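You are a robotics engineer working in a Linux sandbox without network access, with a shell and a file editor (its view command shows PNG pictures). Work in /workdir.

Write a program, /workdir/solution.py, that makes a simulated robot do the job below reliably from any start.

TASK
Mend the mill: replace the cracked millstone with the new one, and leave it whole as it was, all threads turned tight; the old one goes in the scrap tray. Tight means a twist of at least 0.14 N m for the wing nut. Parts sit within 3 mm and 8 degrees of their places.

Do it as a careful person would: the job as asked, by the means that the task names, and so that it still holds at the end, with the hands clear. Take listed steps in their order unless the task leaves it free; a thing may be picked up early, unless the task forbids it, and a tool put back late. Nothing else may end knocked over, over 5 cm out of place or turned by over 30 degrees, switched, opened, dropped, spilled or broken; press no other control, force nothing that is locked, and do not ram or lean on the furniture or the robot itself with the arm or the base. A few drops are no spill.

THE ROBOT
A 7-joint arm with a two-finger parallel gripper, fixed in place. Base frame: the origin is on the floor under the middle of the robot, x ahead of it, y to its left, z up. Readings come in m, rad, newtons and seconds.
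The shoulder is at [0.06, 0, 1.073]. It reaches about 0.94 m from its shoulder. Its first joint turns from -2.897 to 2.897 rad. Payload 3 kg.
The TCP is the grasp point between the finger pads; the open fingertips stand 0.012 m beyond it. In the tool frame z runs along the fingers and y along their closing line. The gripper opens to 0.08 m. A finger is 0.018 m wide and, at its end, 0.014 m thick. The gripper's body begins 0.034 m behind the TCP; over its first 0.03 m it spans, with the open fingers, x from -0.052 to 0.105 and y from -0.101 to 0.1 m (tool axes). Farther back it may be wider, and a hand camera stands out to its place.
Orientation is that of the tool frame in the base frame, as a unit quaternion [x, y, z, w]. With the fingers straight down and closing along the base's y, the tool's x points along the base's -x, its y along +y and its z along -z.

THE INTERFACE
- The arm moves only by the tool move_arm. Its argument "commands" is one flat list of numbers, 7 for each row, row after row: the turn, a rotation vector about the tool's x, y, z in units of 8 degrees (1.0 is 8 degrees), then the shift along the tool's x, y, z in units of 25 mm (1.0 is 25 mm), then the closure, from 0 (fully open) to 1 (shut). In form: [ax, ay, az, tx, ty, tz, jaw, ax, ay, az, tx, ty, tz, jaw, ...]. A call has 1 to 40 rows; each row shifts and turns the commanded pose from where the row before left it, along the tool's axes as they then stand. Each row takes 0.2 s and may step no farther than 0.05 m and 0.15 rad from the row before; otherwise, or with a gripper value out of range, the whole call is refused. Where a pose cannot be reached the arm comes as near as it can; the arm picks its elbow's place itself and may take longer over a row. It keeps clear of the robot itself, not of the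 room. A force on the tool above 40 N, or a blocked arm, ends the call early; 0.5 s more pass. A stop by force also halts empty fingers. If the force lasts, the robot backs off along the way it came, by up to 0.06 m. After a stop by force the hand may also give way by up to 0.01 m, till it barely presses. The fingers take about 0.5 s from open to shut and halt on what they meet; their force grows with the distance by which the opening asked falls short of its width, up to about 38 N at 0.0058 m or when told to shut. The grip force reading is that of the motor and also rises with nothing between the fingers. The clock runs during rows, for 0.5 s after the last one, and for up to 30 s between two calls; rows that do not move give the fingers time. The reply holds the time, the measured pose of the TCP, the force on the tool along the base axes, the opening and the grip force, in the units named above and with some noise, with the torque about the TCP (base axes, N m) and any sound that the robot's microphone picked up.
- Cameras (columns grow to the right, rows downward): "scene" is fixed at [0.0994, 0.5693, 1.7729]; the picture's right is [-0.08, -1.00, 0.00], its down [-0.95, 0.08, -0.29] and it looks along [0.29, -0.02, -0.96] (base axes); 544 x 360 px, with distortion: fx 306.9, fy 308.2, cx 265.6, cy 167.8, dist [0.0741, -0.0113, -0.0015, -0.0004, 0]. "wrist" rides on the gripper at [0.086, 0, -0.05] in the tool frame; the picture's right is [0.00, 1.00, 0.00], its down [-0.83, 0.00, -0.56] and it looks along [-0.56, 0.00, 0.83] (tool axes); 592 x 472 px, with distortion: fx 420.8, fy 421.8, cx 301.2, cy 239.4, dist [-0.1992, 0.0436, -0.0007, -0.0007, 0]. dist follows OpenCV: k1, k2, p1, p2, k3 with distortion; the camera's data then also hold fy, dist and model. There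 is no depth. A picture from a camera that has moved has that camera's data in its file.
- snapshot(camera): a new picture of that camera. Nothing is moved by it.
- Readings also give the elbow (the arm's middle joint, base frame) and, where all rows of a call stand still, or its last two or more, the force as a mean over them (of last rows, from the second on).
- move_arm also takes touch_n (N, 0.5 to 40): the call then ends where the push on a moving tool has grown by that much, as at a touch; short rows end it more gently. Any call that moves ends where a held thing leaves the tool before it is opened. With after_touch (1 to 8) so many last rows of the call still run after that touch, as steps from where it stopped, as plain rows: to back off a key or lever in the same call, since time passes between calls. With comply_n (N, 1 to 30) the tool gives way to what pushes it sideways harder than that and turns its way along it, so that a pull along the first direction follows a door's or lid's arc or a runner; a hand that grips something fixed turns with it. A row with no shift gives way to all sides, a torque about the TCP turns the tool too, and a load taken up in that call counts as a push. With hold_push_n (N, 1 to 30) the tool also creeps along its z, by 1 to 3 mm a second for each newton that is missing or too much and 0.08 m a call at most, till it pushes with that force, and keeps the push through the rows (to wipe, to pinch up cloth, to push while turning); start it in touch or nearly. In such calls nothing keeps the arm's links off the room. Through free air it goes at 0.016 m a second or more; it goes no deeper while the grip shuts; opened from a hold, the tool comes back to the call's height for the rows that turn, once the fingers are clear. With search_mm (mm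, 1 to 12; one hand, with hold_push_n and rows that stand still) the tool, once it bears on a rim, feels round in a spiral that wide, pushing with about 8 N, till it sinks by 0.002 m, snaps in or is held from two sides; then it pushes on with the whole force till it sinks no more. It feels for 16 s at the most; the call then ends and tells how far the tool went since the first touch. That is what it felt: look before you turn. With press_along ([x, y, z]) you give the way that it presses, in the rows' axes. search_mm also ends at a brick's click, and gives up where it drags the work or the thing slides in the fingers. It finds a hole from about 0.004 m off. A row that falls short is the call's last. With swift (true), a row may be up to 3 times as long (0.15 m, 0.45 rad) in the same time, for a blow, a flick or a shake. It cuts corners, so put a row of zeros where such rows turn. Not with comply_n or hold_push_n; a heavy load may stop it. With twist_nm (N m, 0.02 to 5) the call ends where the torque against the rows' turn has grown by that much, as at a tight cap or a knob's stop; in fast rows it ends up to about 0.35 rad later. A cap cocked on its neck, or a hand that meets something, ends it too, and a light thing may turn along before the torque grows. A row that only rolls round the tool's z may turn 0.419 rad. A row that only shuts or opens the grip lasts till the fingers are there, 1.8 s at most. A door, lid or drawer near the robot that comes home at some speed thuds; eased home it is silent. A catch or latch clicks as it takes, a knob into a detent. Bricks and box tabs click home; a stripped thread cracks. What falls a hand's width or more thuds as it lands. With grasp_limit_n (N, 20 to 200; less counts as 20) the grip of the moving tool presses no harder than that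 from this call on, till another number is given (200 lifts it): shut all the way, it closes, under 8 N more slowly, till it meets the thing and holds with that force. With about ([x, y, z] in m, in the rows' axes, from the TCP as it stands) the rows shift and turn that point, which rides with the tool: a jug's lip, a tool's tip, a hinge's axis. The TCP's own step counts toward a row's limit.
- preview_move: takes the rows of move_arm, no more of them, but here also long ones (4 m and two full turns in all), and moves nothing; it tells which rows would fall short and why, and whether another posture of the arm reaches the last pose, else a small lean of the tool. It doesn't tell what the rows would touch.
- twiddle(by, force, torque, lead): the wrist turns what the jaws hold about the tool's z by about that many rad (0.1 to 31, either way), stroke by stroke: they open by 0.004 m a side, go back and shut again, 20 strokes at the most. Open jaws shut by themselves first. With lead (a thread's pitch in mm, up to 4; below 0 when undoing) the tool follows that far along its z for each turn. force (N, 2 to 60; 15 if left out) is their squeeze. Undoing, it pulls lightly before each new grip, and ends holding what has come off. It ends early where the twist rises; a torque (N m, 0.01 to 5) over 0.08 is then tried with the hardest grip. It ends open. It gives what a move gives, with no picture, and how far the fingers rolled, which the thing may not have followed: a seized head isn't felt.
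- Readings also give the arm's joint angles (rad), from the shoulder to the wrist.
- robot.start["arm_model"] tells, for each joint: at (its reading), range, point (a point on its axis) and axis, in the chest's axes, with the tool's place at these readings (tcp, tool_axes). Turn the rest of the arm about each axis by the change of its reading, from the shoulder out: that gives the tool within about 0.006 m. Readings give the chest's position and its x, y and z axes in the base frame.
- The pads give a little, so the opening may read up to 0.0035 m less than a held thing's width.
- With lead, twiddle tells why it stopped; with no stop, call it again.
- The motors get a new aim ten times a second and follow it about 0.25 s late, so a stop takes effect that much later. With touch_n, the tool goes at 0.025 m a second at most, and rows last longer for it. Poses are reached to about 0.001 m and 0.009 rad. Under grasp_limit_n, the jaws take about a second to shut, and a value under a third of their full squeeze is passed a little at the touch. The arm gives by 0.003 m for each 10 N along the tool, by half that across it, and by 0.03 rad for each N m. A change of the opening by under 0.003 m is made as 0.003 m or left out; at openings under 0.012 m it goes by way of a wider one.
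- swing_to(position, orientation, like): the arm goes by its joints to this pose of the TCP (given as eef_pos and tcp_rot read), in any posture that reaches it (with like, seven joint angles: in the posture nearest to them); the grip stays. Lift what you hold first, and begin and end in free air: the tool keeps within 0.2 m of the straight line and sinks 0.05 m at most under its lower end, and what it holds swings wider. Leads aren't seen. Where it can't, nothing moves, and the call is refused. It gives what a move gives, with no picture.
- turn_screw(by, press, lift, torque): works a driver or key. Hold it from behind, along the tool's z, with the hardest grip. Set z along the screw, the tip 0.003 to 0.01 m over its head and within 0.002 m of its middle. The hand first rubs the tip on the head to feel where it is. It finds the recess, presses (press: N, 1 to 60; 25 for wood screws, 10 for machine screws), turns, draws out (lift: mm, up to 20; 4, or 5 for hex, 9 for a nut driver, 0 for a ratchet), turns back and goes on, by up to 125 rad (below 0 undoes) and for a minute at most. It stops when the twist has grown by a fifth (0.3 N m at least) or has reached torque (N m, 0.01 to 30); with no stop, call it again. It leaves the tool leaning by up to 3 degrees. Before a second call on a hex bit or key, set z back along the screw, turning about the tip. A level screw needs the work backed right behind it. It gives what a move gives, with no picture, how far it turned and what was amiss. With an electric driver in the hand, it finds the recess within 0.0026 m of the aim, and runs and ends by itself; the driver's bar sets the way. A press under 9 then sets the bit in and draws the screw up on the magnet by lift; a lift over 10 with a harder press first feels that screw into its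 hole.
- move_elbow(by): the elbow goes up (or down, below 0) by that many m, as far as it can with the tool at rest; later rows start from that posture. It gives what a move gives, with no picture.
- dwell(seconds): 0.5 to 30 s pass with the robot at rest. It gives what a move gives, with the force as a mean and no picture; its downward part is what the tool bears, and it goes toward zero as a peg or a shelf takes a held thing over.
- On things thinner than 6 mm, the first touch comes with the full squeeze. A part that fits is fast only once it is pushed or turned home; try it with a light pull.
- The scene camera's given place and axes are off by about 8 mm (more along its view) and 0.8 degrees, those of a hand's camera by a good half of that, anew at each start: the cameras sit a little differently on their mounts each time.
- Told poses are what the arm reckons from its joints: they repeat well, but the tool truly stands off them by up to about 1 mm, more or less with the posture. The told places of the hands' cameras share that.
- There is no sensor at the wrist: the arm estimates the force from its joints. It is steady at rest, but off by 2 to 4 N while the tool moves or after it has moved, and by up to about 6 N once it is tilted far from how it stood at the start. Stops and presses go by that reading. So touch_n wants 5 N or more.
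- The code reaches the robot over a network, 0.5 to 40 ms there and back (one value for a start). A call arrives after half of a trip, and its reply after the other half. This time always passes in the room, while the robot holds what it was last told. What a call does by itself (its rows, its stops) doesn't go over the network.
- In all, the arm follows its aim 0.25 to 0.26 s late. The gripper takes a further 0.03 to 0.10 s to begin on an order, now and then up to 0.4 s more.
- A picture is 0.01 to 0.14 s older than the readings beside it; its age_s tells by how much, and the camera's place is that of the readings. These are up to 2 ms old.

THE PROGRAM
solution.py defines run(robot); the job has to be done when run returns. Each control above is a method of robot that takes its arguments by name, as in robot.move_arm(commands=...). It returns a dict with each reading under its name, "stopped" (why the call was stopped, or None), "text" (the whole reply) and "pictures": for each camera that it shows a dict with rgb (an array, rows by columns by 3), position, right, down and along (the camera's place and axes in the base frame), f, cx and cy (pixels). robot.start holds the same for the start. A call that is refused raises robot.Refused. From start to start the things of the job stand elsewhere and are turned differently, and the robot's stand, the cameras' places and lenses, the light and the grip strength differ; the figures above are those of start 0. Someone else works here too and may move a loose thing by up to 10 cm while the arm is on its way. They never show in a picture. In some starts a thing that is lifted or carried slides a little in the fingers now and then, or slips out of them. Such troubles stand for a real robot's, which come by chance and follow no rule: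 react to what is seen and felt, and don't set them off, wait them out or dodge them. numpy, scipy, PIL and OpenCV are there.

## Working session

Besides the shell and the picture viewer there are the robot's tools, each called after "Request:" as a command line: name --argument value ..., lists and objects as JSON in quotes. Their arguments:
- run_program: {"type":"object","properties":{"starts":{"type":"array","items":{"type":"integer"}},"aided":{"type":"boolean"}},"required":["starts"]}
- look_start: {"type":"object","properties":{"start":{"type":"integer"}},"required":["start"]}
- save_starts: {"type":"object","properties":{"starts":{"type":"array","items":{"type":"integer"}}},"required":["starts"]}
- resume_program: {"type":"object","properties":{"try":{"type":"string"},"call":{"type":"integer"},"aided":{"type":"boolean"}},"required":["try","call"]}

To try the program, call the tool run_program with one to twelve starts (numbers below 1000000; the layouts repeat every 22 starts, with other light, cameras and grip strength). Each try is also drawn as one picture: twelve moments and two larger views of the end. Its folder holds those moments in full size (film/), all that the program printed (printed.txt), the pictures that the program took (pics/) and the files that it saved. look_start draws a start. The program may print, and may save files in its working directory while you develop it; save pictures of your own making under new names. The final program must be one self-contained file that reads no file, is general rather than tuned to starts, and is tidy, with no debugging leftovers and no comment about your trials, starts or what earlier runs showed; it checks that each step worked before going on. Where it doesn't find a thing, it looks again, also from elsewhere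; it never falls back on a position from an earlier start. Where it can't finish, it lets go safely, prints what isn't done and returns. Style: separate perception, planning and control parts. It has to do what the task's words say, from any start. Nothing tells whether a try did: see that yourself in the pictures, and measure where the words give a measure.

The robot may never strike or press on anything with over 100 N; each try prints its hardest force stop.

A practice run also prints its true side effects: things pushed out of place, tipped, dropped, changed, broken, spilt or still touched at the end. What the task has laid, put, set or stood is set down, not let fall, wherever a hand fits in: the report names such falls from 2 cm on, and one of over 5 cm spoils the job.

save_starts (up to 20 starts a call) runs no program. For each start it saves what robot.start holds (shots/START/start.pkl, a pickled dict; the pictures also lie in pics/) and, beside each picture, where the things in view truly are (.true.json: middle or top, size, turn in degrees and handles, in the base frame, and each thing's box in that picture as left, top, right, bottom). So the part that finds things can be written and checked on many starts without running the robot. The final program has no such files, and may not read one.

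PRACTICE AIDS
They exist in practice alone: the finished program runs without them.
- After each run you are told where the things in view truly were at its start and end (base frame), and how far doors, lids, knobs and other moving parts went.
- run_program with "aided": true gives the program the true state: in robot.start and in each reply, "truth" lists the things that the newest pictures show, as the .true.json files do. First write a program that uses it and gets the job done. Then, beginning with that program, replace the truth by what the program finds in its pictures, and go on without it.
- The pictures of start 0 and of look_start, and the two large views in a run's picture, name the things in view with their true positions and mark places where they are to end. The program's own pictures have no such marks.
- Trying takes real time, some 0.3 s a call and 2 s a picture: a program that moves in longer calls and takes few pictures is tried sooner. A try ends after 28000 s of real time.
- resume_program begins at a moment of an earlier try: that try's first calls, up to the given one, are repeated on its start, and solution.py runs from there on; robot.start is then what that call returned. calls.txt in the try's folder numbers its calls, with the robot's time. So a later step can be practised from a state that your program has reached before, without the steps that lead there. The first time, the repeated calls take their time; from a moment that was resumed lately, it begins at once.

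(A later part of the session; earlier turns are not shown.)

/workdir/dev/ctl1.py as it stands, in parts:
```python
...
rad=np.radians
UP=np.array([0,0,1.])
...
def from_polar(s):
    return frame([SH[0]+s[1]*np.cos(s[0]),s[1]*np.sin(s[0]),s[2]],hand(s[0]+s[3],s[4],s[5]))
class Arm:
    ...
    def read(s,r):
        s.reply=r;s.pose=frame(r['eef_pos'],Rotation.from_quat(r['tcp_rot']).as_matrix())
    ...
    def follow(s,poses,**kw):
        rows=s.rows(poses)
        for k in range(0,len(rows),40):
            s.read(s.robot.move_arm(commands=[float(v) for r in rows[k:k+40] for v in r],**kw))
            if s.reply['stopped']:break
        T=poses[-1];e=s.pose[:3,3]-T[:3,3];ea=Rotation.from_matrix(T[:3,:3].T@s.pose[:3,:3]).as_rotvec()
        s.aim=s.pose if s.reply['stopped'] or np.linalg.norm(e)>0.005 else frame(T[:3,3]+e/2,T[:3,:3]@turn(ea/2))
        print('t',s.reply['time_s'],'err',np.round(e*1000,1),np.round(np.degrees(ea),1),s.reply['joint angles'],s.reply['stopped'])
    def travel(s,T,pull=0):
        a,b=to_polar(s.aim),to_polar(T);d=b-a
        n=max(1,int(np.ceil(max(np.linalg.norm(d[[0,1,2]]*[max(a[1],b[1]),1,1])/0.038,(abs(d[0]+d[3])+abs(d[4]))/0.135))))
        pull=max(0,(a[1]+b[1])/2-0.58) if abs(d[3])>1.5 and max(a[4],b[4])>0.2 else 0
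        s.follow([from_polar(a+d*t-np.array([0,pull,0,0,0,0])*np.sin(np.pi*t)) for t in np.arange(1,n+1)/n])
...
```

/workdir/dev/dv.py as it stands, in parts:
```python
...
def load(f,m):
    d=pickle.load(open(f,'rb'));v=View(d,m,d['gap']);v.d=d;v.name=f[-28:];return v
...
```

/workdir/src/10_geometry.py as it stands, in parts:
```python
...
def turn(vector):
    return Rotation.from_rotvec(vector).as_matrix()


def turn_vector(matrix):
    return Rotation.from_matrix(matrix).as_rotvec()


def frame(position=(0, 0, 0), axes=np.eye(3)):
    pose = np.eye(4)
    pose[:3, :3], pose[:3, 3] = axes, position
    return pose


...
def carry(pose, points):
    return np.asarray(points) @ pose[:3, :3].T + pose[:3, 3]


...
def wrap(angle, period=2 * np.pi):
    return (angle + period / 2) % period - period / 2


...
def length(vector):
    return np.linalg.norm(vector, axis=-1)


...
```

```bash
cd /workdir; cat >> dev/dv.py <<'E'
import json
def tr(s,name):
    fs=glob.glob(f'/workdir/shots/{s}/pics/*.true.json')+glob.glob(f'/workdir/shots/{(s+22)%44}/pics/*.true.json')
    for f in fs:
        for x in json.load(open(f))['things']:
            if x['name']==name:x.setdefault('centre',x.get('top'));return x
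    return dict(centre=[0,0,0],yaw=0)
E
sed -i '/^def tr(s,name)/,/^ims=\[\]/{/^ims=\[\]/!d}' dev/t7.py; OMP_NUM_THREADS=1 python dev/t7.py
```

```text
1 0 seed m q 0.34 spot [ 22. -53.] err [  8.1 -44.1  -0. ] yaw -161.2 t 0.01 0.54
1 0 seed m q 0.09 spot [ 372. -710.] err [ 371.8 -707.3   -0.4] yaw -19.2 t 0.55 0.49
1 0 seed m q 0.21 spot [ 194. -177.] err [ 177.8 -185.2   -3.2] yaw -104.5 t 1.04 0.57
1 0 scrap  q 0.96 spot [ 6. -2.] err [ 7.3  1.5 -4.2] yaw 0.4 t 0.01 0.07
1 0 leaf 18 q 0.80 [1119.  -13.] -135.2 0.22
1 1 seed m q 0.86 spot [4. 2.] err [5.3 3.3 2.6] yaw -0.4 t 0.01 0.59
1 1 seed m q 0.09 spot [-456. -143.] err [-452.9 -148.7   -0.9] yaw -99.8 t 0.60 0.65
1 1 seed m q 0.24 spot [ 188. -168.] err [ 184.9 -182.4   -2.6] yaw 114.6 t 1.26 0.57
1 1 scrap  q 0.88 spot [7. 3.] err [ 7.3  2.  -0.8] yaw -0.6 t 0.01 0.08
1 1 new mi q 0.93 spot [7. 5.] err [4.9 1.7 3.7] yaw 0.4 t 0.01 0.06
1 1 new mi q 0.29 spot [293. 127.] err [294.7 104.4  -2.9] yaw 1.9 t 0.07 0.06
1 1 new mi q 0.37 spot [237. 178.] err [257.2 172.3   2.6] yaw 2.9 t 0.13 0.06
1 1 leaf 20 q 0.99 [868. 772.] -49.0 0.21
1 2 seed m q 0.31 spot [-26.  21.] err [-30.3   4.4  -2.3] yaw -38.4 t 0.01 0.56
1 2 seed m q 0.06 spot [-619. -112.] err [-608.1 -120.6   -1.4] yaw 122.2 t 0.57 0.68
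1 2 new mi q 0.91 spot [5. 7.] err [2.7 6.  1.2] yaw 1.1 t 0.01 0.06
1 2 leaf 20 q 0.97 [   6. 1138.] 45.4 0.21
2 0 seed m q 0.48 spot [-19. -21.] err [-11.1  -6.8   2.2] yaw -0.9 t 0.01 0.55
2 0 seed m q 0.24 spot [-288. -786.] err [-289.9 -795.6    3.1] yaw -160.6 t 0.56 0.49
2 0 seed m q 0.08 spot [-494. -497.] err [-485.8 -491.6   -2.1] yaw -16.8 t 1.06 0.57
2 0 scrap  q 0.86 spot [-9.  3.] err [-29.5   4.1  -1.1] yaw -1.5 t 0.01 0.08
2 0 new mi q 0.15 spot [-297. -931.] err [-310.2 -939.9    2.4] yaw -4.8 t 0.01 0.04
2 0 leaf 18 q 0.97 [940. -56.] -85.3 0.14
2 1 seed m q 0.87 spot [-13.   0.] err [-9.7 -0.4 -0.2] yaw -0.2 t 0.01 0.59
2 1 scrap  q 0.85 spot [-12.   0.] err [-11.8  -2.6  -4.2] yaw -0.6 t 0.01 0.08
2 1 new mi q 0.96 spot [-7.  1.] err [-9.2 -0.4  2.4] yaw 0.4 t 0.01 0.06
2 1 leaf 20 q 0.97 [936. -60.] -85.0 0.18
2 2 seed m q 0.89 spot [-22.   6.] err [-9.3 -5.5 -1.3] yaw -0.1 t 0.01 0.56
2 2 seed m q 0.12 spot [-479.  465.] err [-461.8  463.    -1.1] yaw -70.0 t 0.57 0.61
2 2 new mi q 0.97 spot [-8. -4.] err [-9.4 -4.5  1.9] yaw -0.2 t 0.01 0.06
2 2 new mi q 0.38 spot [ 172. -187.] err [ 166.1 -204.8    1. ] yaw 3.2 t 0.06 0.05
2 2 leaf 20 q 0.88 [910. 732.] -0.7 0.17
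4 0 seed m q 0.09 spot [  77. -828.] err [  92.5 -812.3   -0.8] yaw 2.7 t 0.01 0.64
4 0 seed m q 0.21 spot [ 282. -378.] err [ 297.3 -381.8    1.3] yaw 109.3 t 0.65 0.56
4 0 seed m q 0.11 spot [ 467. -889.] err [ 472.7 -888.1    0.7] yaw 95.7 t 1.21 0.48
4 0 scrap  q 0.72 spot [ -6. -17.] err [ -7.3 -16.4  -1.8] yaw 3.2 t 0.01 0.07
4 0 new mi q 0.31 spot [301.  35.] err [303.5  23.9  -2.2] yaw -8.3 t 0.01 0.05
4 0 leaf 20 q 0.72 [1182.   64.] -134.8 0.19
4 1 seed m q 0.74 spot [  3. -20.] err [ 6.  -8.  -8.5] yaw -0.6 t 0.01 0.53
4 1 seed m q 0.24 spot [ 278. -363.] err [ 266.3 -375.5   -6.3] yaw 166.1 t 0.54 0.56
4 1 scrap  q 0.91 spot [ -2. -12.] err [  0.5 -11.3  -2.9] yaw -0.8 t 0.01 0.07
4 1 new mi q 0.93 spot [  3. -11.] err [  3.5 -11.7  -1.9] yaw 1.3 t 0.01 0.06
4 1 leaf 20 q 0.81 [686. 789.] -39.9 0.16
4 2 seed m q 0.85 spot [  1. -14.] err [ 8.2 -4.8 -7. ] yaw -0.5 t 0.01 0.49
4 2 seed m q 0.04 spot [-500. -269.] err [-491.  -267.3   -1.8] yaw 86.6 t 0.50 0.65
4 2 new mi q 0.93 spot [ 3. -6.] err [ 5.2 -6.7 -1.8] yaw 0.4 t 0.01 0.05
4 2 new mi q 0.40 spot [ -3. 291.] err [ 12.  277.4   0.3] yaw -5.4 t 0.06 0.04
4 2 leaf 20 q 0.79 [748. 746.] -39.6 0.18
7 0 seed m q 0.47 spot [-19. -19.] err [-8.3 -5.9  3.2] yaw -0.5 t 0.01 0.57
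7 0 seed m q 0.13 spot [ 102. -236.] err [  81.9 -237.3   -4.6] yaw -99.8 t 0.58 0.56
7 0 seed m q 0.22 spot [-113. -738.] err [-112.3 -738.2    1. ] yaw 38.3 t 1.14 0.50
7 0 scrap  q 0.73 spot [1. 2.] err [-18.2   0.4  -5.6] yaw 0.0 t 0.01 0.08
7 0 new mi q 0.21 spot [-138. -262.] err [-125.9 -247.2    3.2] yaw 6.0 t 0.01 0.05
7 0 new mi q 0.20 spot [ 192. -294.] err [ 203.4 -291.4    4.5] yaw 4.9 t 0.06 0.04
7 0 leaf 20 q 0.82 [1178.   41.] 8.6 0.18
7 1 seed m q 0.77 spot [ 2. -4.] err [ 0.3  2.6 -0.8] yaw 0.2 t 0.01 0.63
7 1 seed m q 0.19 spot [ 104. -223.] err [  90.8 -222.    -4.5] yaw -141.1 t 0.64 0.56
7 1 scrap  q 0.78 spot [-1.  1.] err [-2.4 -0.4 -1.2] yaw 0.4 t 0.01 0.09
7 1 new mi q 0.54 spot [3. 5.] err [-1.4  2.6  2.8] yaw 0.9 t 0.01 0.06
7 1 new mi q 0.17 spot [-138. -301.] err [-129.8 -284.4    1.5] yaw 7.8 t 0.06 0.06
7 1 new mi q 0.24 spot [-137. -199.] err [-117.6 -216.2    3.1] yaw 0.6 t 0.12 0.06
7 1 leaf 20 q 0.99 [1346. -319.] -89.2 0.15
7 2 seed m q 0.81 spot [-8. 19.] err [-0.8  2.3 -1.6] yaw -0.1 t 0.01 0.56
7 2 seed m q 0.03 spot [-405.  405.] err [-401.7  421.6    2.9] yaw 156.8 t 0.57 0.65
7 2 new mi q 0.46 spot [1. 3.] err [-2.1  2.   2.4] yaw -1.4 t 0.01 0.05
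7 2 new mi q 0.17 spot [-124. -191.] err [-113.6 -200.7    4. ] yaw 7.7 t 0.06 0.06
7 2 new mi q 0.40 spot [-123. -265.] err [-120.3 -282.     2.3] yaw -9.6 t 0.12 0.04
7 2 leaf 16 q 1.00 [1043.  131.] -83.5 0.16
12 0 seed m q 0.28 spot [  35. -220.] err [  17.6 -232.7   -3.7] yaw -107.8 t 0.01 0.59
12 0 seed m q 0.32 spot [110. -22.] err [97.1 -8.7 -2.8] yaw -158.7 t 0.60 0.59
12 0 seed m q 0.18 spot [   5. -669.] err [   2.2 -669.4   -1.3] yaw 67.1 t 1.20 0.47
12 0 scrap  q 0.75 spot [0. 6.] err [-1.5  8.8 -1.2] yaw -0.8 t 0.01 0.08
12 0 new mi q 0.93 spot [1. 9.] err [ 0.7 10.3  3.4] yaw 0.3 t 0.01 0.04
12 0 new mi q 0.36 spot [ 119. -192.] err [ 110.6 -174.2   -0.3] yaw -6.8 t 0.05 0.06
12 0 leaf 20 q 0.96 [888.  37.] -94.7 0.18
12 1 seed m q 0.87 spot [-13.   8.] err [-8.8  6.   4.3] yaw -0.4 t 0.01 0.62
12 1 seed m q 0.26 spot [  26. -202.] err [  13.  -195.    -2.2] yaw 152.8 t 0.63 0.55
12 1 scrap  q 0.71 spot [-8. 37.] err [-8.2 17.6  1.4] yaw 0.7 t 0.01 0.07
12 1 new mi q 0.95 spot [-6.  7.] err [-7.4  6.3  5.6] yaw -0.5 t 0.01 0.06
12 1 new mi q 0.40 spot [ 112. -255.] err [ 105.7 -246.3   -2.4] yaw -0.8 t 0.07 0.06
12 1 leaf 20 q 0.92 [1248.  524.] -91.1 0.20
12 2 seed m q 0.11 spot [-495.  469.] err [-499.1  488.     3.5] yaw 102.0 t 0.01 0.65
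12 2 new mi q 0.95 spot [-10.   0.] err [-11.5   0.1   3. ] yaw -0.9 t 0.01 0.06
12 2 new mi q 0.43 spot [223.  27.] err [221.8   7.2  -0. ] yaw 9.5 t 0.06 0.04
12 2 leaf 20 q 0.77 [ 121. 1222.] 91.6 0.18
16 0 seed m q 0.28 spot [  6. -60.] err [ -2.8 -48.1   1.8] yaw 68.2 t 0.01 0.55
16 0 seed m q 0.13 spot [ 361. -706.] err [ 372.9 -717.6    6.1] yaw 48.7 t 0.56 0.56
16 0 seed m q 0.20 spot [ 176. -198.] err [ 163.7 -187.2   -3. ] yaw 169.9 t 1.12 0.66
16 0 scrap  q 0.74 spot [-14.  -6.] err [-14.1  -6.5  -4.8] yaw 1.0 t 0.01 0.08
16 0 new mi q 0.20 spot [ 657. -817.] err [ 670.3 -808.     2.7] yaw 0.3 t 0.01 0.05
16 0 leaf 14 q 0.84 [1163.   68.] -134.2 0.15
16 1 seed m q 0.84 spot [-14.  -7.] err [ -4.4   2.7 -12.8] yaw -0.0 t 0.01 0.60
16 1 seed m q 0.19 spot [ 172. -185.] err [ 179.9 -171.2    2.1] yaw -120.1 t 0.61 0.57
16 1 scrap  q 0.72 spot [-15.   2.] err [-15.2   0.5  -2.4] yaw -1.6 t 0.01 0.08
16 1 new mi q 0.78 spot [-5. -8.] err [-4.5 -9.6 -2.9] yaw -0.9 t 0.01 0.06
16 1 new mi q 0.28 spot [ 333. -115.] err [ 322.8 -108.4   -1.9] yaw -2.1 t 0.07 0.05
16 1 new mi q 0.39 spot [285. -67.] err [304.8 -72.7   2.5] yaw 0.7 t 0.12 0.06
16 1 leaf 20 q 0.93 [ 515. 1067.] 63.2 0.18
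16 2 seed m q 0.83 spot [-36.   3.] err [-13.3  -0.7  -4.6] yaw -2.3 t 0.01 0.53
16 2 seed m q 0.04 spot [-623. -105.] err [-616.8  -94.4   -0.3] yaw 114.6 t 0.53 0.65
16 2 new mi q 0.77 spot [-9. -6.] err [-8.8 -7.  -2.6] yaw -1.0 t 0.01 0.05
16 2 leaf 20 q 0.95 [766. 729.] -41.3 0.18
```

View /workdir/dev/a.png

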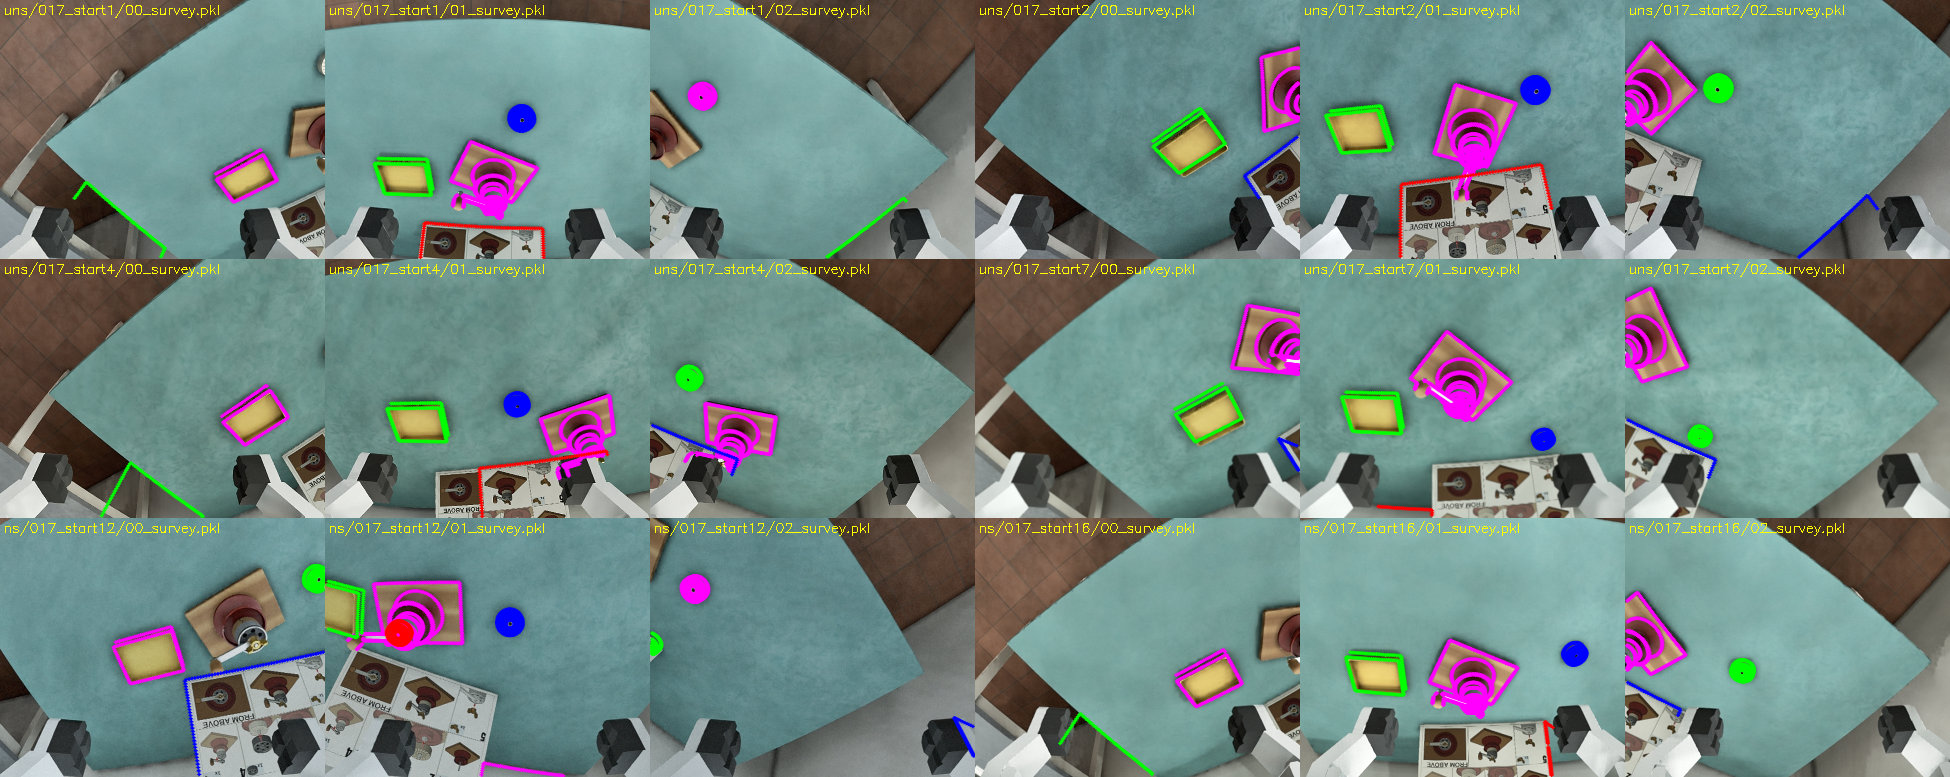

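```bash
cd /workdir; cat > dev/t8.py <<'E'
exec(open('/workdir/dev/dv.py').read())
for s in range(20):
    m=tr(s,'seed mill foot');n=tr(s,'new millstone');t=tr(s,'scrap tray')
    def pol(x):return np.hypot(x['centre'][0]-.06,x['centre'][1]),np.degrees(np.arctan2(x['centre'][1],x['centre'][0]-.06))
    r,a=pol(m);st=pickle.load(open(f'shots/{s}/start.pkl','rb'))
    print(s,'mill r %.2f az %.0f crankpsi %.0f'%(r,a,(m['yaw']+180-a)%360),'stone %.2f %.0f'%pol(n),'d %.2f'%np.hypot(*(np.array(n['centre'])-m['centre'])[:2]),'tray %.2f %.0f'%pol(t),'yaw %.0f'%(t['yaw']-pol(t)[1]),st['chest position'],np.round(st['chest axes'],3).ravel()[[1,2,5]])
for f in sorted(glob.glob('runs/016_start[037]/*.pkl')):
    if 'start.pkl' in f or 'scene' in f:continue
    print(f,pickle.load(open(f,'rb'))['q'])
E
python dev/t8.py
cp dev/ctl1.py solution.py; cat >> solution.py <<'E'
def run(robot):
    a=Arm(robot)
    for r in (0.5,0.65,0.79):
        print('r',r)
        for y in (100,70,60,50,40,30,20,70):
            print(y,end=' ');a.travel(from_polar([rad(20),r,1.1,rad(y),0,0])) if y>48 else a.follow([from_polar([rad(20),r,1.1,rad(y),0,0])])
            if y==20:a.follow([from_polar([rad(20),r,1.1,rad(70),0,0])])
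E
```

```text
0 mill r 0.67 az 59 crankpsi 88 stone 0.65 80 d 0.25 tray 0.74 34 yaw -79 [0.0, -0.0001, 1.0731] [0. 0. 0.]
1 mill r 0.76 az 46 crankpsi 64 stone 0.59 53 d 0.19 tray 0.82 27 yaw -72 [-0.0001, 0.0001, 1.073] [0. 0. 0.]
2 mill r 0.63 az -4 crankpsi 161 stone 0.55 11 d 0.18 tray 0.70 -29 yaw -61 [-0.0001, -0.0, 1.073] [0. 0. 0.]
3 mill r 0.67 az 49 crankpsi 150 stone 0.53 72 d 0.27 tray 0.71 29 yaw -74 [0.0, 0.0002, 1.073] [0. 0. 0.]
4 mill r 0.80 az 60 crankpsi 94 stone 0.68 48 d 0.20 tray 0.77 26 yaw -71 [0.0001, 0.0, 1.073] [0. 0. 0.]
5 mill r 0.78 az 29 crankpsi 73 stone 0.81 52 d 0.33 tray 0.63 15 yaw -105 [-0.0002, 0.0001, 1.0731] [-0.  0.  0.]
6 mill r 0.71 az 4 crankpsi 87 stone 0.53 19 d 0.24 tray 0.64 -17 yaw -73 [-0.0001, -0.0002, 1.0731] [-0.  0.  0.]
7 mill r 0.60 az -0 crankpsi 52 stone 0.83 17 d 0.31 tray 0.75 -19 yaw -71 [-0.0001, 0.0001, 1.0733] [-0.  0.  0.]
8 mill r 0.71 az -9 crankpsi 102 stone 0.48 29 d 0.44 tray 0.53 3 yaw 92 [0.0001, 0.0001, 1.0729] [-0.  0.  0.]
9 mill r 0.52 az -2 crankpsi 131 stone 0.71 17 d 0.28 tray 0.75 -19 yaw -71 [-0.0, -0.0001, 1.0731] [0. 0. 0.]
10 mill r 0.62 az 45 crankpsi 81 stone 0.83 59 d 0.28 tray 0.79 23 yaw -68 [-0.0, 0.0001, 1.073] [0. 0. 0.]
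11 mill r 0.49 az -6 crankpsi 101 stone 0.60 10 d 0.19 tray 0.70 -29 yaw -61 [0.0001, 0.0001, 1.0729] [0. 0. 0.]
12 mill r 0.56 az -1 crankpsi 108 stone 0.56 21 d 0.21 tray 0.66 -21 yaw -69 [0.0001, 0.0001, 1.073] [0. 0. 0.]
13 mill r 0.65 az 45 crankpsi 69 stone 0.74 70 d 0.31 tray 0.77 26 yaw -71 [-0.0001, -0.0001, 1.073] [0. 0. 0.]
14 mill r 0.74 az 51 crankpsi 53 stone 0.57 65 d 0.23 tray 0.71 29 yaw -74 [0.0001, -0.0, 1.0729] [0. 0. 0.]
15 mill r 0.78 az 45 crankpsi 104 stone 0.76 62 d 0.23 tray 0.82 27 yaw -72 [-0.0001, 0.0, 1.073] [0. 0. 0.]
16 mill r 0.72 az 47 crankpsi 64 stone 0.72 70 d 0.29 tray 0.77 26 yaw -71 [-0.0, 0.0001, 1.073] [0. 0. 0.]
17 mill r 0.57 az 9 crankpsi 65 stone 0.51 32 d 0.23 tray 0.66 -21 yaw -69 [0.0001, -0.0001, 1.0731] [-0.  0.  0.]
18 mill r 0.70 az 5 crankpsi 82 stone 0.56 22 d 0.24 tray 0.64 -17 yaw -73 [-0.0, 0.0001, 1.0731] [-0.  0.  0.]
19 mill r 0.53 az 0 crankpsi 159 stone 0.53 25 d 0.23 tray 0.66 -21 yaw -69 [0.0001, -0.0, 1.0728] [0. 0. 0.]
runs/016_start0/00_survey.pkl [0.735, -0.18, 0.272, 2.021, 0.038, 1.555, -0.035]
runs/016_start0/02_vert.pkl [0.827, 0.445, 0.237, 1.655, -0.117, 1.059, 0.941]
runs/016_start0/03_vert.pkl [0.66, 0.468, 0.436, 1.656, -0.223, 1.068, -0.567]
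runs/016_start0/04_vert.pkl [0.454, 0.531, 0.691, 1.649, -0.368, 1.096, -2.054]
runs/016_start0/05_lean.pkl [0.853, 0.463, 0.387, 1.798, -1.124, 1.103, -1.098]
runs/016_start0/06_lean.pkl [0.752, 0.384, 0.173, 1.909, 1.009, 0.792, 1.255]
runs/016_start0/07_new.pkl [0.96, 0.234, 0.405, 2.159, 1.204, 0.51, 1.272]
runs/016_start3/00_survey.pkl [0.965, -0.176, -0.103, 2.021, -0.014, 1.557, 0.016]
runs/016_start3/02_vert.pkl [1.002, 0.443, -0.173, 1.649, 0.086, 1.063, 0.822]
runs/016_start3/03_vert.pkl [0.787, 0.433, 0.079, 1.658, -0.038, 1.049, -0.681]
runs/016_start3/04_vert.pkl [0.611, 0.447, 0.288, 1.658, -0.145, 1.054, -2.178]
runs/016_start3/05_lean.pkl [1.004, 0.433, 0.009, 1.806, -0.979, 1.0, -1.157]
runs/016_start3/06_lean.pkl [0.93, 0.393, -0.229, 1.892, 1.15, 0.897, 1.194]
runs/016_start3/07_new.pkl [1.143, -0.089, 0.037, 2.536, 1.401, 0.572, 1.089]
runs/016_start7/00_survey.pkl [0.302, -0.185, -0.279, 2.023, -0.044, 1.553, 0.037]
runs/016_start7/02_vert.pkl [0.278, 0.234, -0.295, 1.965, 0.087, 0.955, 0.817]
runs/016_start7/03_vert.pkl [0.12, 0.225, -0.129, 1.967, 0.038, 0.949, -0.728]
runs/016_start7/04_vert.pkl [-0.026, 0.223, 0.028, 1.967, -0.014, 0.951, -2.262]
runs/016_start7/05_lean.pkl [0.34, 0.251, -0.182, 2.08, -0.979, 0.93, -1.089]
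runs/016_start7/06_lean.pkl [0.253, 0.22, -0.41, 2.149, 1.206, 0.873, 1.098]
runs/016_start7/07_new.pkl [0.431, 0.723, -0.278, 1.421, 1.18, 0.787, 1.541]
```

Request:
run_program --starts '[9]' --aided true

```text
start 9: the program ran to its end; ended at 31 s after 27 calls; force stops 0; side effects: none; picture: runs/018_start9/film.png
truly, at the start (base frame, m): seed mill foot middle [0.577, -0.018, 0.815], turned -51.0 degrees; new millstone middle [0.742, 0.203, 0.75], turned 59.0 degrees; runner stone middle [0.577, -0.018, 0.856], turned -51.0 degrees; mill crank middle [0.604, -0.05, 0.887], turned -51.0 degrees; wing nut middle [0.577, -0.018, 0.888], turned -51.0 degrees; cracked millstone middle [0.577, -0.018, 0.832], turned -51.0 degrees; scrap tray top [0.77, -0.24, 0.744], turned -90.0 degrees
truly, at the end (base frame, m): seed mill foot middle [0.577, -0.018, 0.815], turned -51.0 degrees; new millstone middle [0.742, 0.203, 0.75], turned 59.0 degrees; runner stone middle [0.577, -0.018, 0.856], turned -51.0 degrees; mill crank middle [0.604, -0.05, 0.887], turned -51.0 degrees; wing nut middle [0.577, -0.018, 0.888], turned -51.0 degrees; cracked millstone middle [0.577, -0.018, 0.832], turned -51.0 degrees; scrap tray top [0.77, -0.24, 0.744], turned -90.0 degrees; seed mill leaflet middle [0.961, 0.162, 0.873], turned -79.0 degrees
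 -0.1 -0.2] [-0.665, -0.293, 0.941, 2.176, 0.255, 1.15, 2.065] None
40 t 8.0 err [ 0.1 -0.5 -0.3] [-0.2  0.   0.3] [-0.974, -0.496, 1.173, 2.159, 0.482, 1.229, 2.075] None
30 t 8.9 err [-0.5  0.7 -0.1] [ 0.   0.  -0.1] [-1.15, -0.752, 1.236, 2.131, 0.719, 1.372, 2.075] None
20 t 9.8 err [0.2 0.4 0.3] [ 0.1  0.1 -0.2] [-1.314, -1.089, 1.206, 2.096, 0.981, 1.611, 2.07] None
t 11.7 err [0.2 0.3 0.3] [ 0.   0.2 -0.2] [-1.241, -0.927, 1.232, 2.11, 0.86, 1.491, 1.274] None
70 t 12.4 err [-0.   0.1  0.5] [-0.2  0.  -0. ] [-1.241, -0.929, 1.232, 2.11, 0.86, 1.491, 1.278] None
r 0.65
100 t 13.8 err [-0.5 -0.2  0.1] [ 0.3 -0.2  0.1] [-1.791, -0.829, 1.696, 1.539, 0.819, 1.503, 0.937] None
70 t 15.1 err [ 0.7  0.1 -0.8] [ 0.1 -0.1  0.2] [-1.787, -0.897, 1.639, 1.532, 0.892, 1.543, 1.429] None
60 t 16.0 err [ 0.5  0.2 -0.1] [ 0.1 -0.2  0.1] [-1.785, -0.916, 1.621, 1.529, 0.911, 1.559, 1.595] None
50 t 16.9 err [-0.6 -0.  -0.1] [ 0.1 -0.1 -0. ] [-1.782, -0.935, 1.602, 1.532, 0.932, 1.571, 1.758] None
40 t 17.8 err [ 0.1 -0.1 -0.1] [0.1 0.5 0.1] [-1.78, -0.951, 1.587, 1.536, 0.96, 1.578, 1.925] None
30 t 18.8 err [-0.3  0.3  0.3] [-0.2  0.2  0.1] [-1.78, -1.021, 1.527, 1.527, 1.023, 1.627, 2.075] None
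20 t 19.7 err [-0.4  0.1 -0.2] [-0.2 -0.1 -4. ] [-1.93, -1.527, 1.082, 1.494, 1.559, 2.059, 2.075] None
t 21.4 err [-0.5  0.3 -0.7] [ 0.   0.  -2.3] [-1.899, -1.468, 1.143, 1.497, 1.491, 2.004, 1.236] None
70 t 22.1 err [-0.1 -0.3 -0.2] [ 0.   0.  -1.3] [-1.901, -1.466, 1.143, 1.496, 1.491, 2.002, 1.253] None
r 0.79
100 t 24.0 err [-23.   -6.9   0.3] [0.1 0.1 4.3] [-2.513, -1.281, 1.361, 0.447, 1.63, 1.923, 1.283] None
70 t 24.7 err [-22.8  -6.9   0.5] [  0.    0.  -22.5] [-2.525, -1.279, 1.36, 0.428, 1.639, 1.923, 1.347] None
60 t 25.4 err [-22.5  -5.7   0.9] [ -0.1  -0.1 -29.3] [-2.536, -1.288, 1.316, 0.412, 1.688, 1.929, 1.412] None
50 t 26.1 err [-22.5  -6.4   0.8] [ -0.2   0.  -36.1] [-2.524, -1.29, 1.316, 0.433, 1.682, 1.93, 1.459] None
40 t 26.9 err [-22.6  -6.3   0.8] [ -0.2   0.  -42.2] [-2.508, -1.293, 1.314, 0.459, 1.676, 1.93, 1.517] None
30 t 28.2 err [-21.8  -5.5  -0.3] [ -0.1   0.2 -44.6] [-2.546, -1.337, 1.117, 0.428, 1.895, 1.965, 1.67] None
20 t 29.6 err [-20.4  -5.5  -0.5] [ -0.2   0.7 -43. ] [-2.56, -1.361, 1.007, 0.431, 2.016, 1.981, 1.88] None
t 30.3 err [-19.7  -5.9   0. ] [-0.5  0.5  6.6] [-2.56, -1.363, 1.004, 0.433, 2.019, 1.979, 1.873] None
70 t 31.0 err [-19.7  -6.    0. ] [-0.5  0.5  6.6] [-2.56, -1.363, 1.004, 0.433, 2.019, 1.979, 1.873] None
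```

```bash
cd /workdir; head -12 runs/018_start9/printed.txt; python - <<'E'
import pickle
st=pickle.load(open('/workdir/shots/0/start.pkl','rb'));print(st['arm_model'])
for s in list(range(0,20))+list(range(22,42)):
    st=pickle.load(open(f'/workdir/shots/{s}/start.pkl','rb'));print(s,st['joint angles'],st['eef_pos'])
E
```

```text
r 0.5
100 t 3.5 err [-0.4  0.7  0.8] [0.1 0.1 0.2] [0.412, -0.164, -0.059, 2.176, -0.009, 1.129, 1.407] None
70 t 4.8 err [-0.1 -0.4 -0.2] [0.1 0.1 0.2] [0.367, -0.164, -0.017, 2.18, -0.002, 1.126, 1.923] None
60 t 6.0 err [-0.2 -0.3 -0.2] [ 0.1  0.1 -0. ] [0.213, -0.166, 0.129, 2.182, 0.026, 1.126, 2.073] None
50 t 7.0 err [ 0.1 -0.9  0.4] [-0.3 -0.1 -0.2] [-0.665, -0.293, 0.941, 2.176, 0.255, 1.15, 2.065] None
40 t 8.0 err [ 0.1 -0.5 -0.3] [-0.2  0.   0.3] [-0.974, -0.496, 1.173, 2.159, 0.482, 1.229, 2.075] None
30 t 8.9 err [-0.5  0.7 -0.1] [ 0.   0.  -0.1] [-1.15, -0.752, 1.236, 2.131, 0.719, 1.372, 2.075] None
20 t 9.8 err [0.2 0.4 0.3] [ 0.1  0.1 -0.2] [-1.314, -1.089, 1.206, 2.096, 0.981, 1.611, 2.07] None
t 11.7 err [0.2 0.3 0.3] [ 0.   0.2 -0.2] [-1.241, -0.927, 1.232, 2.11, 0.86, 1.491, 1.274] None
70 t 12.4 err [-0.   0.1  0.5] [-0.2  0.  -0. ] [-1.241, -0.929, 1.232, 2.11, 0.86, 1.491, 1.278] None
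r 0.65
100 t 13.8 err [-0.5 -0.2  0.1] [ 0.3 -0.2  0.1] [-1.791, -0.829, 1.696, 1.539, 0.819, 1.503, 0.937] None
{'at': [0.3194, -0.77458, -0.07103, 2.59565, -0.05166, 1.31982, 0.28047], 'range': [[-2.86234, 2.86234], [-1.72788, 1.72788], [-2.86234, 2.86234], [0.10472, 3.03687], [-2.86234, 2.86234], [-0.57596, 3.12414], [-3.64774, 2.07694]], 'point': [[0.06, 0.0, 0.0], [0.06, 0.0, 0.0], [-0.1498, -0.0694, 0.2258], [-0.0922, -0.0565, 0.2834], [0.286, 0.0484, 0.2678], [0.286, 0.0484, 0.2678], [0.3705, 0.0728, 0.1608]], 'axis': [[0.0, 0.0, 1.0], [-0.3141, 0.9494, 0.0], [-0.6641, -0.2197, 0.7147], [-0.2651, 0.963, 0.0497], [0.9305, 0.269, -0.2485], [-0.2778, 0.9607, -0.0003], [-0.0001, -0.0003, -1.0]], 'slides': [False, False, False, False, False, False, False], 'tcp': [0.3705, 0.0728, 0.0608], 'tool_axes': [[-1.0, -0.0009, 0.0001], [-0.0009, 1.0, -0.0003], [-0.0001, -0.0003, -1.0]]}
0 [0.319, -0.775, -0.072, 2.595, -0.052, 1.319, 0.281] [0.3706, 0.0727, 1.1338]
1 [1.25, -0.543, 0.298, 2.585, 0.175, 1.084, 1.428] [0.059, 0.3804, 1.0705]
2 [0.269, -0.269, 0.012, 2.157, 0.003, 1.253, 0.278] [0.5158, 0.1316, 1.1508]
3 [1.033, -0.068, 0.03, 2.114, 0.002, 1.094, 1.061] [0.3165, 0.4616, 1.0843]
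4 [0.452, -0.595, -0.075, 2.681, -0.049, 1.056, 0.414] [0.3898, 0.129, 1.0561]
5 [-0.126, -0.307, -0.026, 2.393, -0.007, 1.056, -0.145] [0.5009, -0.0682, 1.0753]
6 [0.857, -0.316, 0.012, 2.286, 0.003, 1.171, 0.867] [0.3527, 0.3471, 1.1187]
7 [0.501, -0.361, 0.007, 2.45, 0.003, 1.052, 0.508] [0.4339, 0.208, 1.0723]
8 [0.099, -0.557, -0.771, 2.367, -0.401, 1.222, -0.447] [0.3636, -0.3029, 1.1055]
9 [0.134, -0.445, -0.808, 2.438, -0.367, 1.054, -0.436] [0.3888, -0.2903, 1.0523]
10 [-0.045, -0.305, -0.033, 2.227, -0.01, 1.22, -0.073] [0.5187, -0.0376, 1.1376]
11 [-0.012, -0.445, -0.005, 2.475, -0.002, 1.112, -0.012] [0.4673, -0.0068, 1.0908]
12 [0.852, -0.332, 0.005, 2.361, 0.002, 1.112, 0.857] [0.3503, 0.3357, 1.095]
13 [0.246, -0.766, -0.07, 2.637, -0.051, 1.271, 0.211] [0.376, 0.0517, 1.1155]
14 [1.023, -0.267, 0.017, 2.147, 0.005, 1.262, 1.038] [0.2993, 0.4104, 1.1545]
15 [1.372, -0.325, 0.026, 2.248, 0.009, 1.218, 1.395] [0.1363, 0.4482, 1.1365]
16 [0.942, -0.716, -0.257, 2.567, -0.176, 1.281, 0.798] [0.3352, 0.2011, 1.1241]
17 [0.81, -0.428, -0.024, 2.459, -0.01, 1.112, 0.794] [0.3522, 0.2915, 1.0911]
18 [-0.438, -0.553, -0.344, 2.447, -0.188, 1.227, -0.67] [0.3216, -0.2911, 1.1229]
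19 [0.049, -0.272, 0.03, 2.332, 0.009, 1.082, 0.073] [0.519, 0.0376, 1.0852]
22 [0.969, -0.215, 0.81, 2.272, 0.182, 1.026, 1.674] [-0.0573, 0.4786, 1.0569]
23 [1.15, -0.265, 0.012, 2.424, 0.003, 0.983, 1.159] [0.2384, 0.413, 1.0483]
24 [-0.246, -0.398, -0.023, 2.532, -0.009, 1.004, -0.262] [0.456, -0.1093, 1.0536]
25 [0.091, -0.592, 0.005, 2.616, 0.003, 1.119, 0.094] [0.4192, 0.0348, 1.0803]
26 [1.237, -0.548, 0.3, 2.508, 0.173, 1.162, 1.429] [0.0575, 0.387, 1.1015]
27 [-0.024, -0.304, -0.262, 2.293, -0.086, 1.143, -0.239] [0.4976, -0.1394, 1.1067]
28 [0.176, -0.197, -0.407, 2.211, -0.086, 1.114, -0.185] [0.5375, -0.1231, 1.0947]
29 [-0.382, -0.553, -0.291, 2.648, -0.175, 1.037, -0.541] [0.3462, -0.2337, 1.0502]
30 [-0.045, -0.339, -0.037, 2.386, -0.014, 1.094, -0.072] [0.4982, -0.0371, 1.0883]
31 [0.724, -0.328, 0.007, 2.416, 0.002, 1.054, 0.73] [0.3864, 0.293, 1.0736]
32 [1.211, -0.614, 0.309, 2.503, 0.187, 1.236, 1.403] [0.0593, 0.3717, 1.1197]
33 [0.44, -0.438, 0.002, 2.494, 0.003, 1.086, 0.44] [0.4278, 0.1739, 1.0812]
34 [-0.145, -0.571, -0.021, 2.548, -0.014, 1.166, -0.155] [0.4263, -0.0624, 1.1001]
35 [0.129, -0.604, 0.003, 2.594, 0.0, 1.154, 0.129] [0.4175, 0.0477, 1.0926]
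36 [1.297, -0.48, 0.141, 2.346, 0.072, 1.272, 1.401] [0.1032, 0.406, 1.1503]
37 [-0.026, -0.353, -0.03, 2.3, -0.01, 1.194, -0.051] [0.5027, -0.0262, 1.1263]
38 [1.103, -0.536, 0.019, 2.646, 0.012, 1.03, 1.115] [0.2197, 0.3335, 1.0536]
39 [0.569, -0.26, 0.026, 2.258, 0.007, 1.141, 0.592] [0.449, 0.2644, 1.1082]
40 [0.876, -0.162, 0.002, 2.185, 0.0, 1.119, 0.88] [0.3787, 0.3851, 1.0977]
41 [-0.192, -0.244, -0.033, 2.145, -0.009, 1.241, -0.22] [0.5292, -0.109, 1.1462]
```

```bash
cd /workdir; cat > src/40_kinematics.py <<'E'
# ---------------------------------------------------------------- planning

def hand(yaw, lean=0.0):
    """Tool axes with x toward yaw and the fingers down; a lean tips them toward yaw."""
    return turn(UP * yaw) @ np.diag([1.0, -1.0, -1.0]) @ turn([0, lean, 0])


def bearing(point):
    return np.arctan2(point[..., 1] - SHOULDER[1], point[..., 0] - SHOULDER[0])


class Kinematics:
    """The arm's model; it works on many postures at once."""

    SWIVELS = np.array([-1.2, -0.8, -0.4, 0.0, 0.4, 0.8, 1.2])

    def __init__(self, start):
        model = start['arm_model']
        chest = frame(start['chest position'], np.transpose(start['chest axes']))
        self.zero = np.array(model['at'])
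        self.low, self.high = np.transpose(model['range'])
        self.low[[3, 5]] = 0.5, 0.1     # keeps the elbow up and the wrist bent
        self.points = carry(chest, model['point'])
        self.axes = (model['axis'] / length(model['axis'])[:, None]) @ chest[:3, :3].T
        self.tool = chest @ frame(model['tcp'], np.transpose(model['tool_axes']))

    def forward(self, joints):
        """Tool poses, and a point on each joint's axis with its direction."""
        pose, step = np.tile(np.eye(4), (2, len(joints), 1, 1))
        points, axes = [], []
        for point, axis, angles in zip(self.points, self.axes, (joints - self.zero).T):
            points.append(pose[:, :3, :3] @ point + pose[:, :3, 3])
            axes.append(pose[:, :3, :3] @ axis)
            step[:, :3, :3] = turn(np.outer(angles, axis))
            step[:, :3, 3] = point - step[:, :3, :3] @ point
            pose = pose @ step
        return pose @ self.tool, np.stack(points, 1), np.stack(axes, 1)

    def solve(self, poses, joints, rounds):
        """Postures near joints that reach the poses, the third joint held, and their room to the limits."""
        for _ in range(rounds):
            tools, points, axes = self.forward(joints)
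            errors = np.hstack([poses[:, :3, 3] - tools[:, :3, 3],
                                0.3 * turn_vector(poses[:, :3, :3] @ tools[:, :3, :3].swapaxes(1, 2))])
            rates = np.concatenate([np.cross(axes, tools[:, None, :3, 3] - points), 0.3 * axes], 2)
            rates[:, 2] = 0
            steps = np.linalg.solve(rates @ rates.swapaxes(1, 2) + 2e-4 * np.eye(7), rates @ errors[..., None])[..., 0]
            joints = joints + steps * 0.4 / np.abs(steps).max(1, keepdims=True).clip(0.4)
        room = np.minimum(joints - self.low, self.high - joints).min(1)
        return joints, np.where(length(errors) < 0.001, room, -1)

    def postures(self, *stages):
        """For each series of nearby poses, the easiest posture at its first one and the strain in it.

        Each stage is an array with one pose for each series; the strain is endless out of reach.
        """
        stages = [np.repeat(stage, len(self.SWIVELS), 0) for stage in stages]
        swivels = np.resize(self.SWIVELS, len(stages[0]))
        azimuths, across = bearing(stages[0][:, :3, 3]), stages[0][:, :3, 1]
        rolls = wrap(azimuths - np.arctan2(across[:, 1], across[:, 0]) + np.pi / 2 + 0.8) - 0.8
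        joints = np.column_stack(np.broadcast_arrays(azimuths - 0.7 * swivels, 0.3, swivels, 1.9, 0, 1, rolls))
        first, room = self.solve(stages[0], joints, 16)
        for stage in stages[1:]:
            room = np.minimum(room, self.solve(stage, first, 8)[1])
        strain = np.where(room > 0.03, 0.05 / room.clip(0.03, 0.5) + 0.3 * swivels ** 2, np.inf)
        best = strain.reshape(-1, len(self.SWIVELS)).argmin(1) + np.arange(0, len(strain), len(self.SWIVELS))
        return first[best], strain[best]


E
cat > dev/t9.py <<'E'
exec(open('/workdir/dev/dv.py').read())
st=pickle.load(open('shots/0/start.pkl','rb'));k=Kinematics(st)
Y=np.arange(10,370,15)
for lean in (0,45,-45):
  print('lean',lean,'      ',''.join('%5d'%y for y in Y))
  for r,z in ((0.42,0.757),(0.49,0.835),(0.6,0.835),(0.7,0.835),(0.8,0.835),(0.8,0.89),(0.6,0.757),(0.83,0.757),(0.9,0.757)):
    P=np.array([frame([.06+r,0,z],hand(rad(y),rad(lean))) for y in Y]);U=P.copy();U[:,2,3]+=0.08
    t=time.time();q,s=k.postures(U,P)
    print('%.2f %.3f %.2f'%(r,z,time.time()-t),''.join('    x' if x==np.inf else '%5.2f'%x for x in s))
E
OMP_NUM_THREADS=1 python dev/t9.py
```

```text
lean 0           10   25   40   55   70   85  100  115  130  145  160  175  190  205  220  235  250  265  280  295  310  325  340  355
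0.42 0.757 0.02  0.37 0.37 0.54 0.49 0.37 0.37 0.37 0.37 0.37 0.37 0.37 0.37 0.37 0.37 0.37 0.37 0.37 0.37 0.37 0.37 0.37 0.37 0.37 0.37
0.49 0.835 0.02  0.15 0.49 1.31 0.78 0.30 0.15 0.15 0.15 0.15 0.15 0.15 0.15 0.15 0.15 0.15 0.15 0.15 0.15 0.15 0.15 0.15 0.15 0.15 0.15
0.60 0.835 0.02  0.15 0.29 0.57 0.43 0.22 0.12 0.10 0.10 0.10 0.10 0.10 0.10 0.10 0.10 0.10 0.10 0.10 0.10 0.10 0.10 0.10 0.10 0.10 0.10
0.70 0.835 0.02  0.15 0.26 0.52 0.40 0.20 0.12 0.10 0.10 0.10 0.10 0.10 0.10 0.10 0.10 0.10 0.10 0.10 0.10 0.10 0.10 0.10 0.10 0.10 0.10
0.80 0.835 0.03  0.23 0.34 1.49 0.80 0.29 0.23 0.23 0.23 0.23 0.23 0.23 0.23 0.23 0.23 0.23 0.23 0.23 0.23 0.23 0.23 0.23 0.23 0.23 0.23
0.80 0.890 0.03     x    x    x    x    x    x    x    x    x    x    x    x    x    x    x    x    x    x    x    x    x    x    x    x
0.60 0.757 0.03  0.15 0.22 0.37 0.33 0.18 0.13 0.13 0.13 0.13 0.13 0.13 0.13 0.13 0.13 0.13 0.13 0.13 0.13 0.13 0.13 0.13 0.13 0.13 0.13
0.83 0.757 0.03     x    x    x    x    x    x    x    x    x    x    x    x    x    x    x    x    x    x    x    x    x    x    x    x
0.90 0.757 0.02     x    x    x    x    x    x    x    x    x    x    x    x    x    x    x    x    x    x    x    x    x    x    x    x
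lean 45           10   25   40   55   70   85  100  115  130  145  160  175  190  205  220  235  250  265  280  295  310  325  340  355
0.42 0.757 0.03     x    x    x 0.13 0.11 0.10 0.10 0.10 0.10 0.10 0.10 0.10 0.10 0.10 0.10 0.10 0.10 0.10 0.10 0.12 0.13 0.14 0.24    x
0.49 0.835 0.03     x    x    x 0.10 0.10 0.10 0.10 0.10 0.10 0.10 0.10 0.10 0.10 0.10 0.10 0.10 0.10 0.10 0.10 0.10 0.10 0.14 0.29    x
0.60 0.835 0.03     x    x    x 0.10 0.10 0.10 0.10 0.10 0.10 0.10 0.10 0.10 0.10 0.10 0.10 0.10 0.10 0.10 0.10 0.10 0.10 0.15 0.27 0.53
0.70 0.835 0.03  0.60 0.65 0.66 0.10 0.10 0.10 0.10 0.11    x    x    x    x    x    x    x 1.10 0.10 0.10 0.10 0.10 0.10 0.15 0.24 0.41
0.80 0.835 0.03  0.61 0.72 1.60 0.10 0.10 0.67    x    x    x    x    x    x    x    x    x    x    x    x 0.16 0.10 0.10 0.15 0.21 0.36
0.80 0.890 0.03  0.58 0.60    x 0.10 0.10 0.31    x    x    x    x    x    x    x    x    x    x    x    x 0.13 0.10 0.10 0.14 0.21 0.36
0.60 0.757 0.03     x    x    x 0.10 0.10 0.10 0.10 0.10 0.10 0.10 0.10 0.10 0.10 0.10 0.10 0.10 0.10 0.10 0.10 0.10 0.10 0.14 0.20 0.39
0.83 0.757 0.03  0.67 1.28    x 0.12    x    x    x    x    x    x    x    x    x    x    x    x    x    x    x 0.37 0.11 0.14 0.21 0.37
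0.90 0.757 0.03     x    x    x    x    x    x    x    x    x    x    x    x    x    x    x    x    x    x    x    x    x    x    x    x
lean -45           10   25   40   55   70   85  100  115  130  145  160  175  190  205  220  235  250  265  280  295  310  325  340  355
0.42 0.757 0.03  0.12 0.16 0.20 1.22 1.43    x    x    x    x    x    x    x    x 0.15 0.14 0.13 0.11 0.10 0.10 0.10 0.10 0.10 0.10 0.10
0.49 0.835 0.03  0.12 0.18 0.27    x 1.86    x    x    x    x    x    x    x    x 0.22 0.12 0.10 0.10 0.10 0.10 0.10 0.10 0.10 0.10 0.10
0.60 0.835 0.03  0.13 0.20 0.37 0.88 0.62 0.56 0.56 0.59    x 1.17 0.67 0.55 0.42 0.22 0.13 0.10 0.10 0.10 0.10 0.10 0.10 0.10 0.10 0.10
0.70 0.835 0.03     x    x    x    x 0.64 0.46 0.37 0.33 0.57 0.62 0.43 0.41 0.36 0.20 0.13 0.10 0.10 0.10 0.10 0.11    x    x    x    x
0.80 0.835 0.03     x    x    x    x    x    x 0.23 0.20 0.17 0.15 0.21 0.36 0.33 0.18 0.12 0.10 0.10 0.69    x    x    x    x    x    x
0.80 0.890 0.03     x    x    x    x    x    x 0.21 0.18 0.15 0.14 0.21 0.36 0.33 0.18 0.11 0.10 0.10 0.31    x    x    x    x    x    x
0.60 0.757 0.03  0.13 0.19 0.29 0.85 0.70 0.76 1.02    x    x 1.19 1.07 0.57 0.28 0.18 0.12 0.10 0.10 0.10 0.10 0.10 0.10 0.10 0.10 0.10
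0.83 0.757 0.03     x    x    x    x    x    x    x 0.36 0.15 0.14 0.21 0.37 0.36 0.18 0.12 0.13    x    x    x    x    x    x    x    x
0.90 0.757 0.02     x    x    x    x    x    x    x    x    x    x    x    x    x    x    x    x    x    x    x    x    x    x    x    x
```

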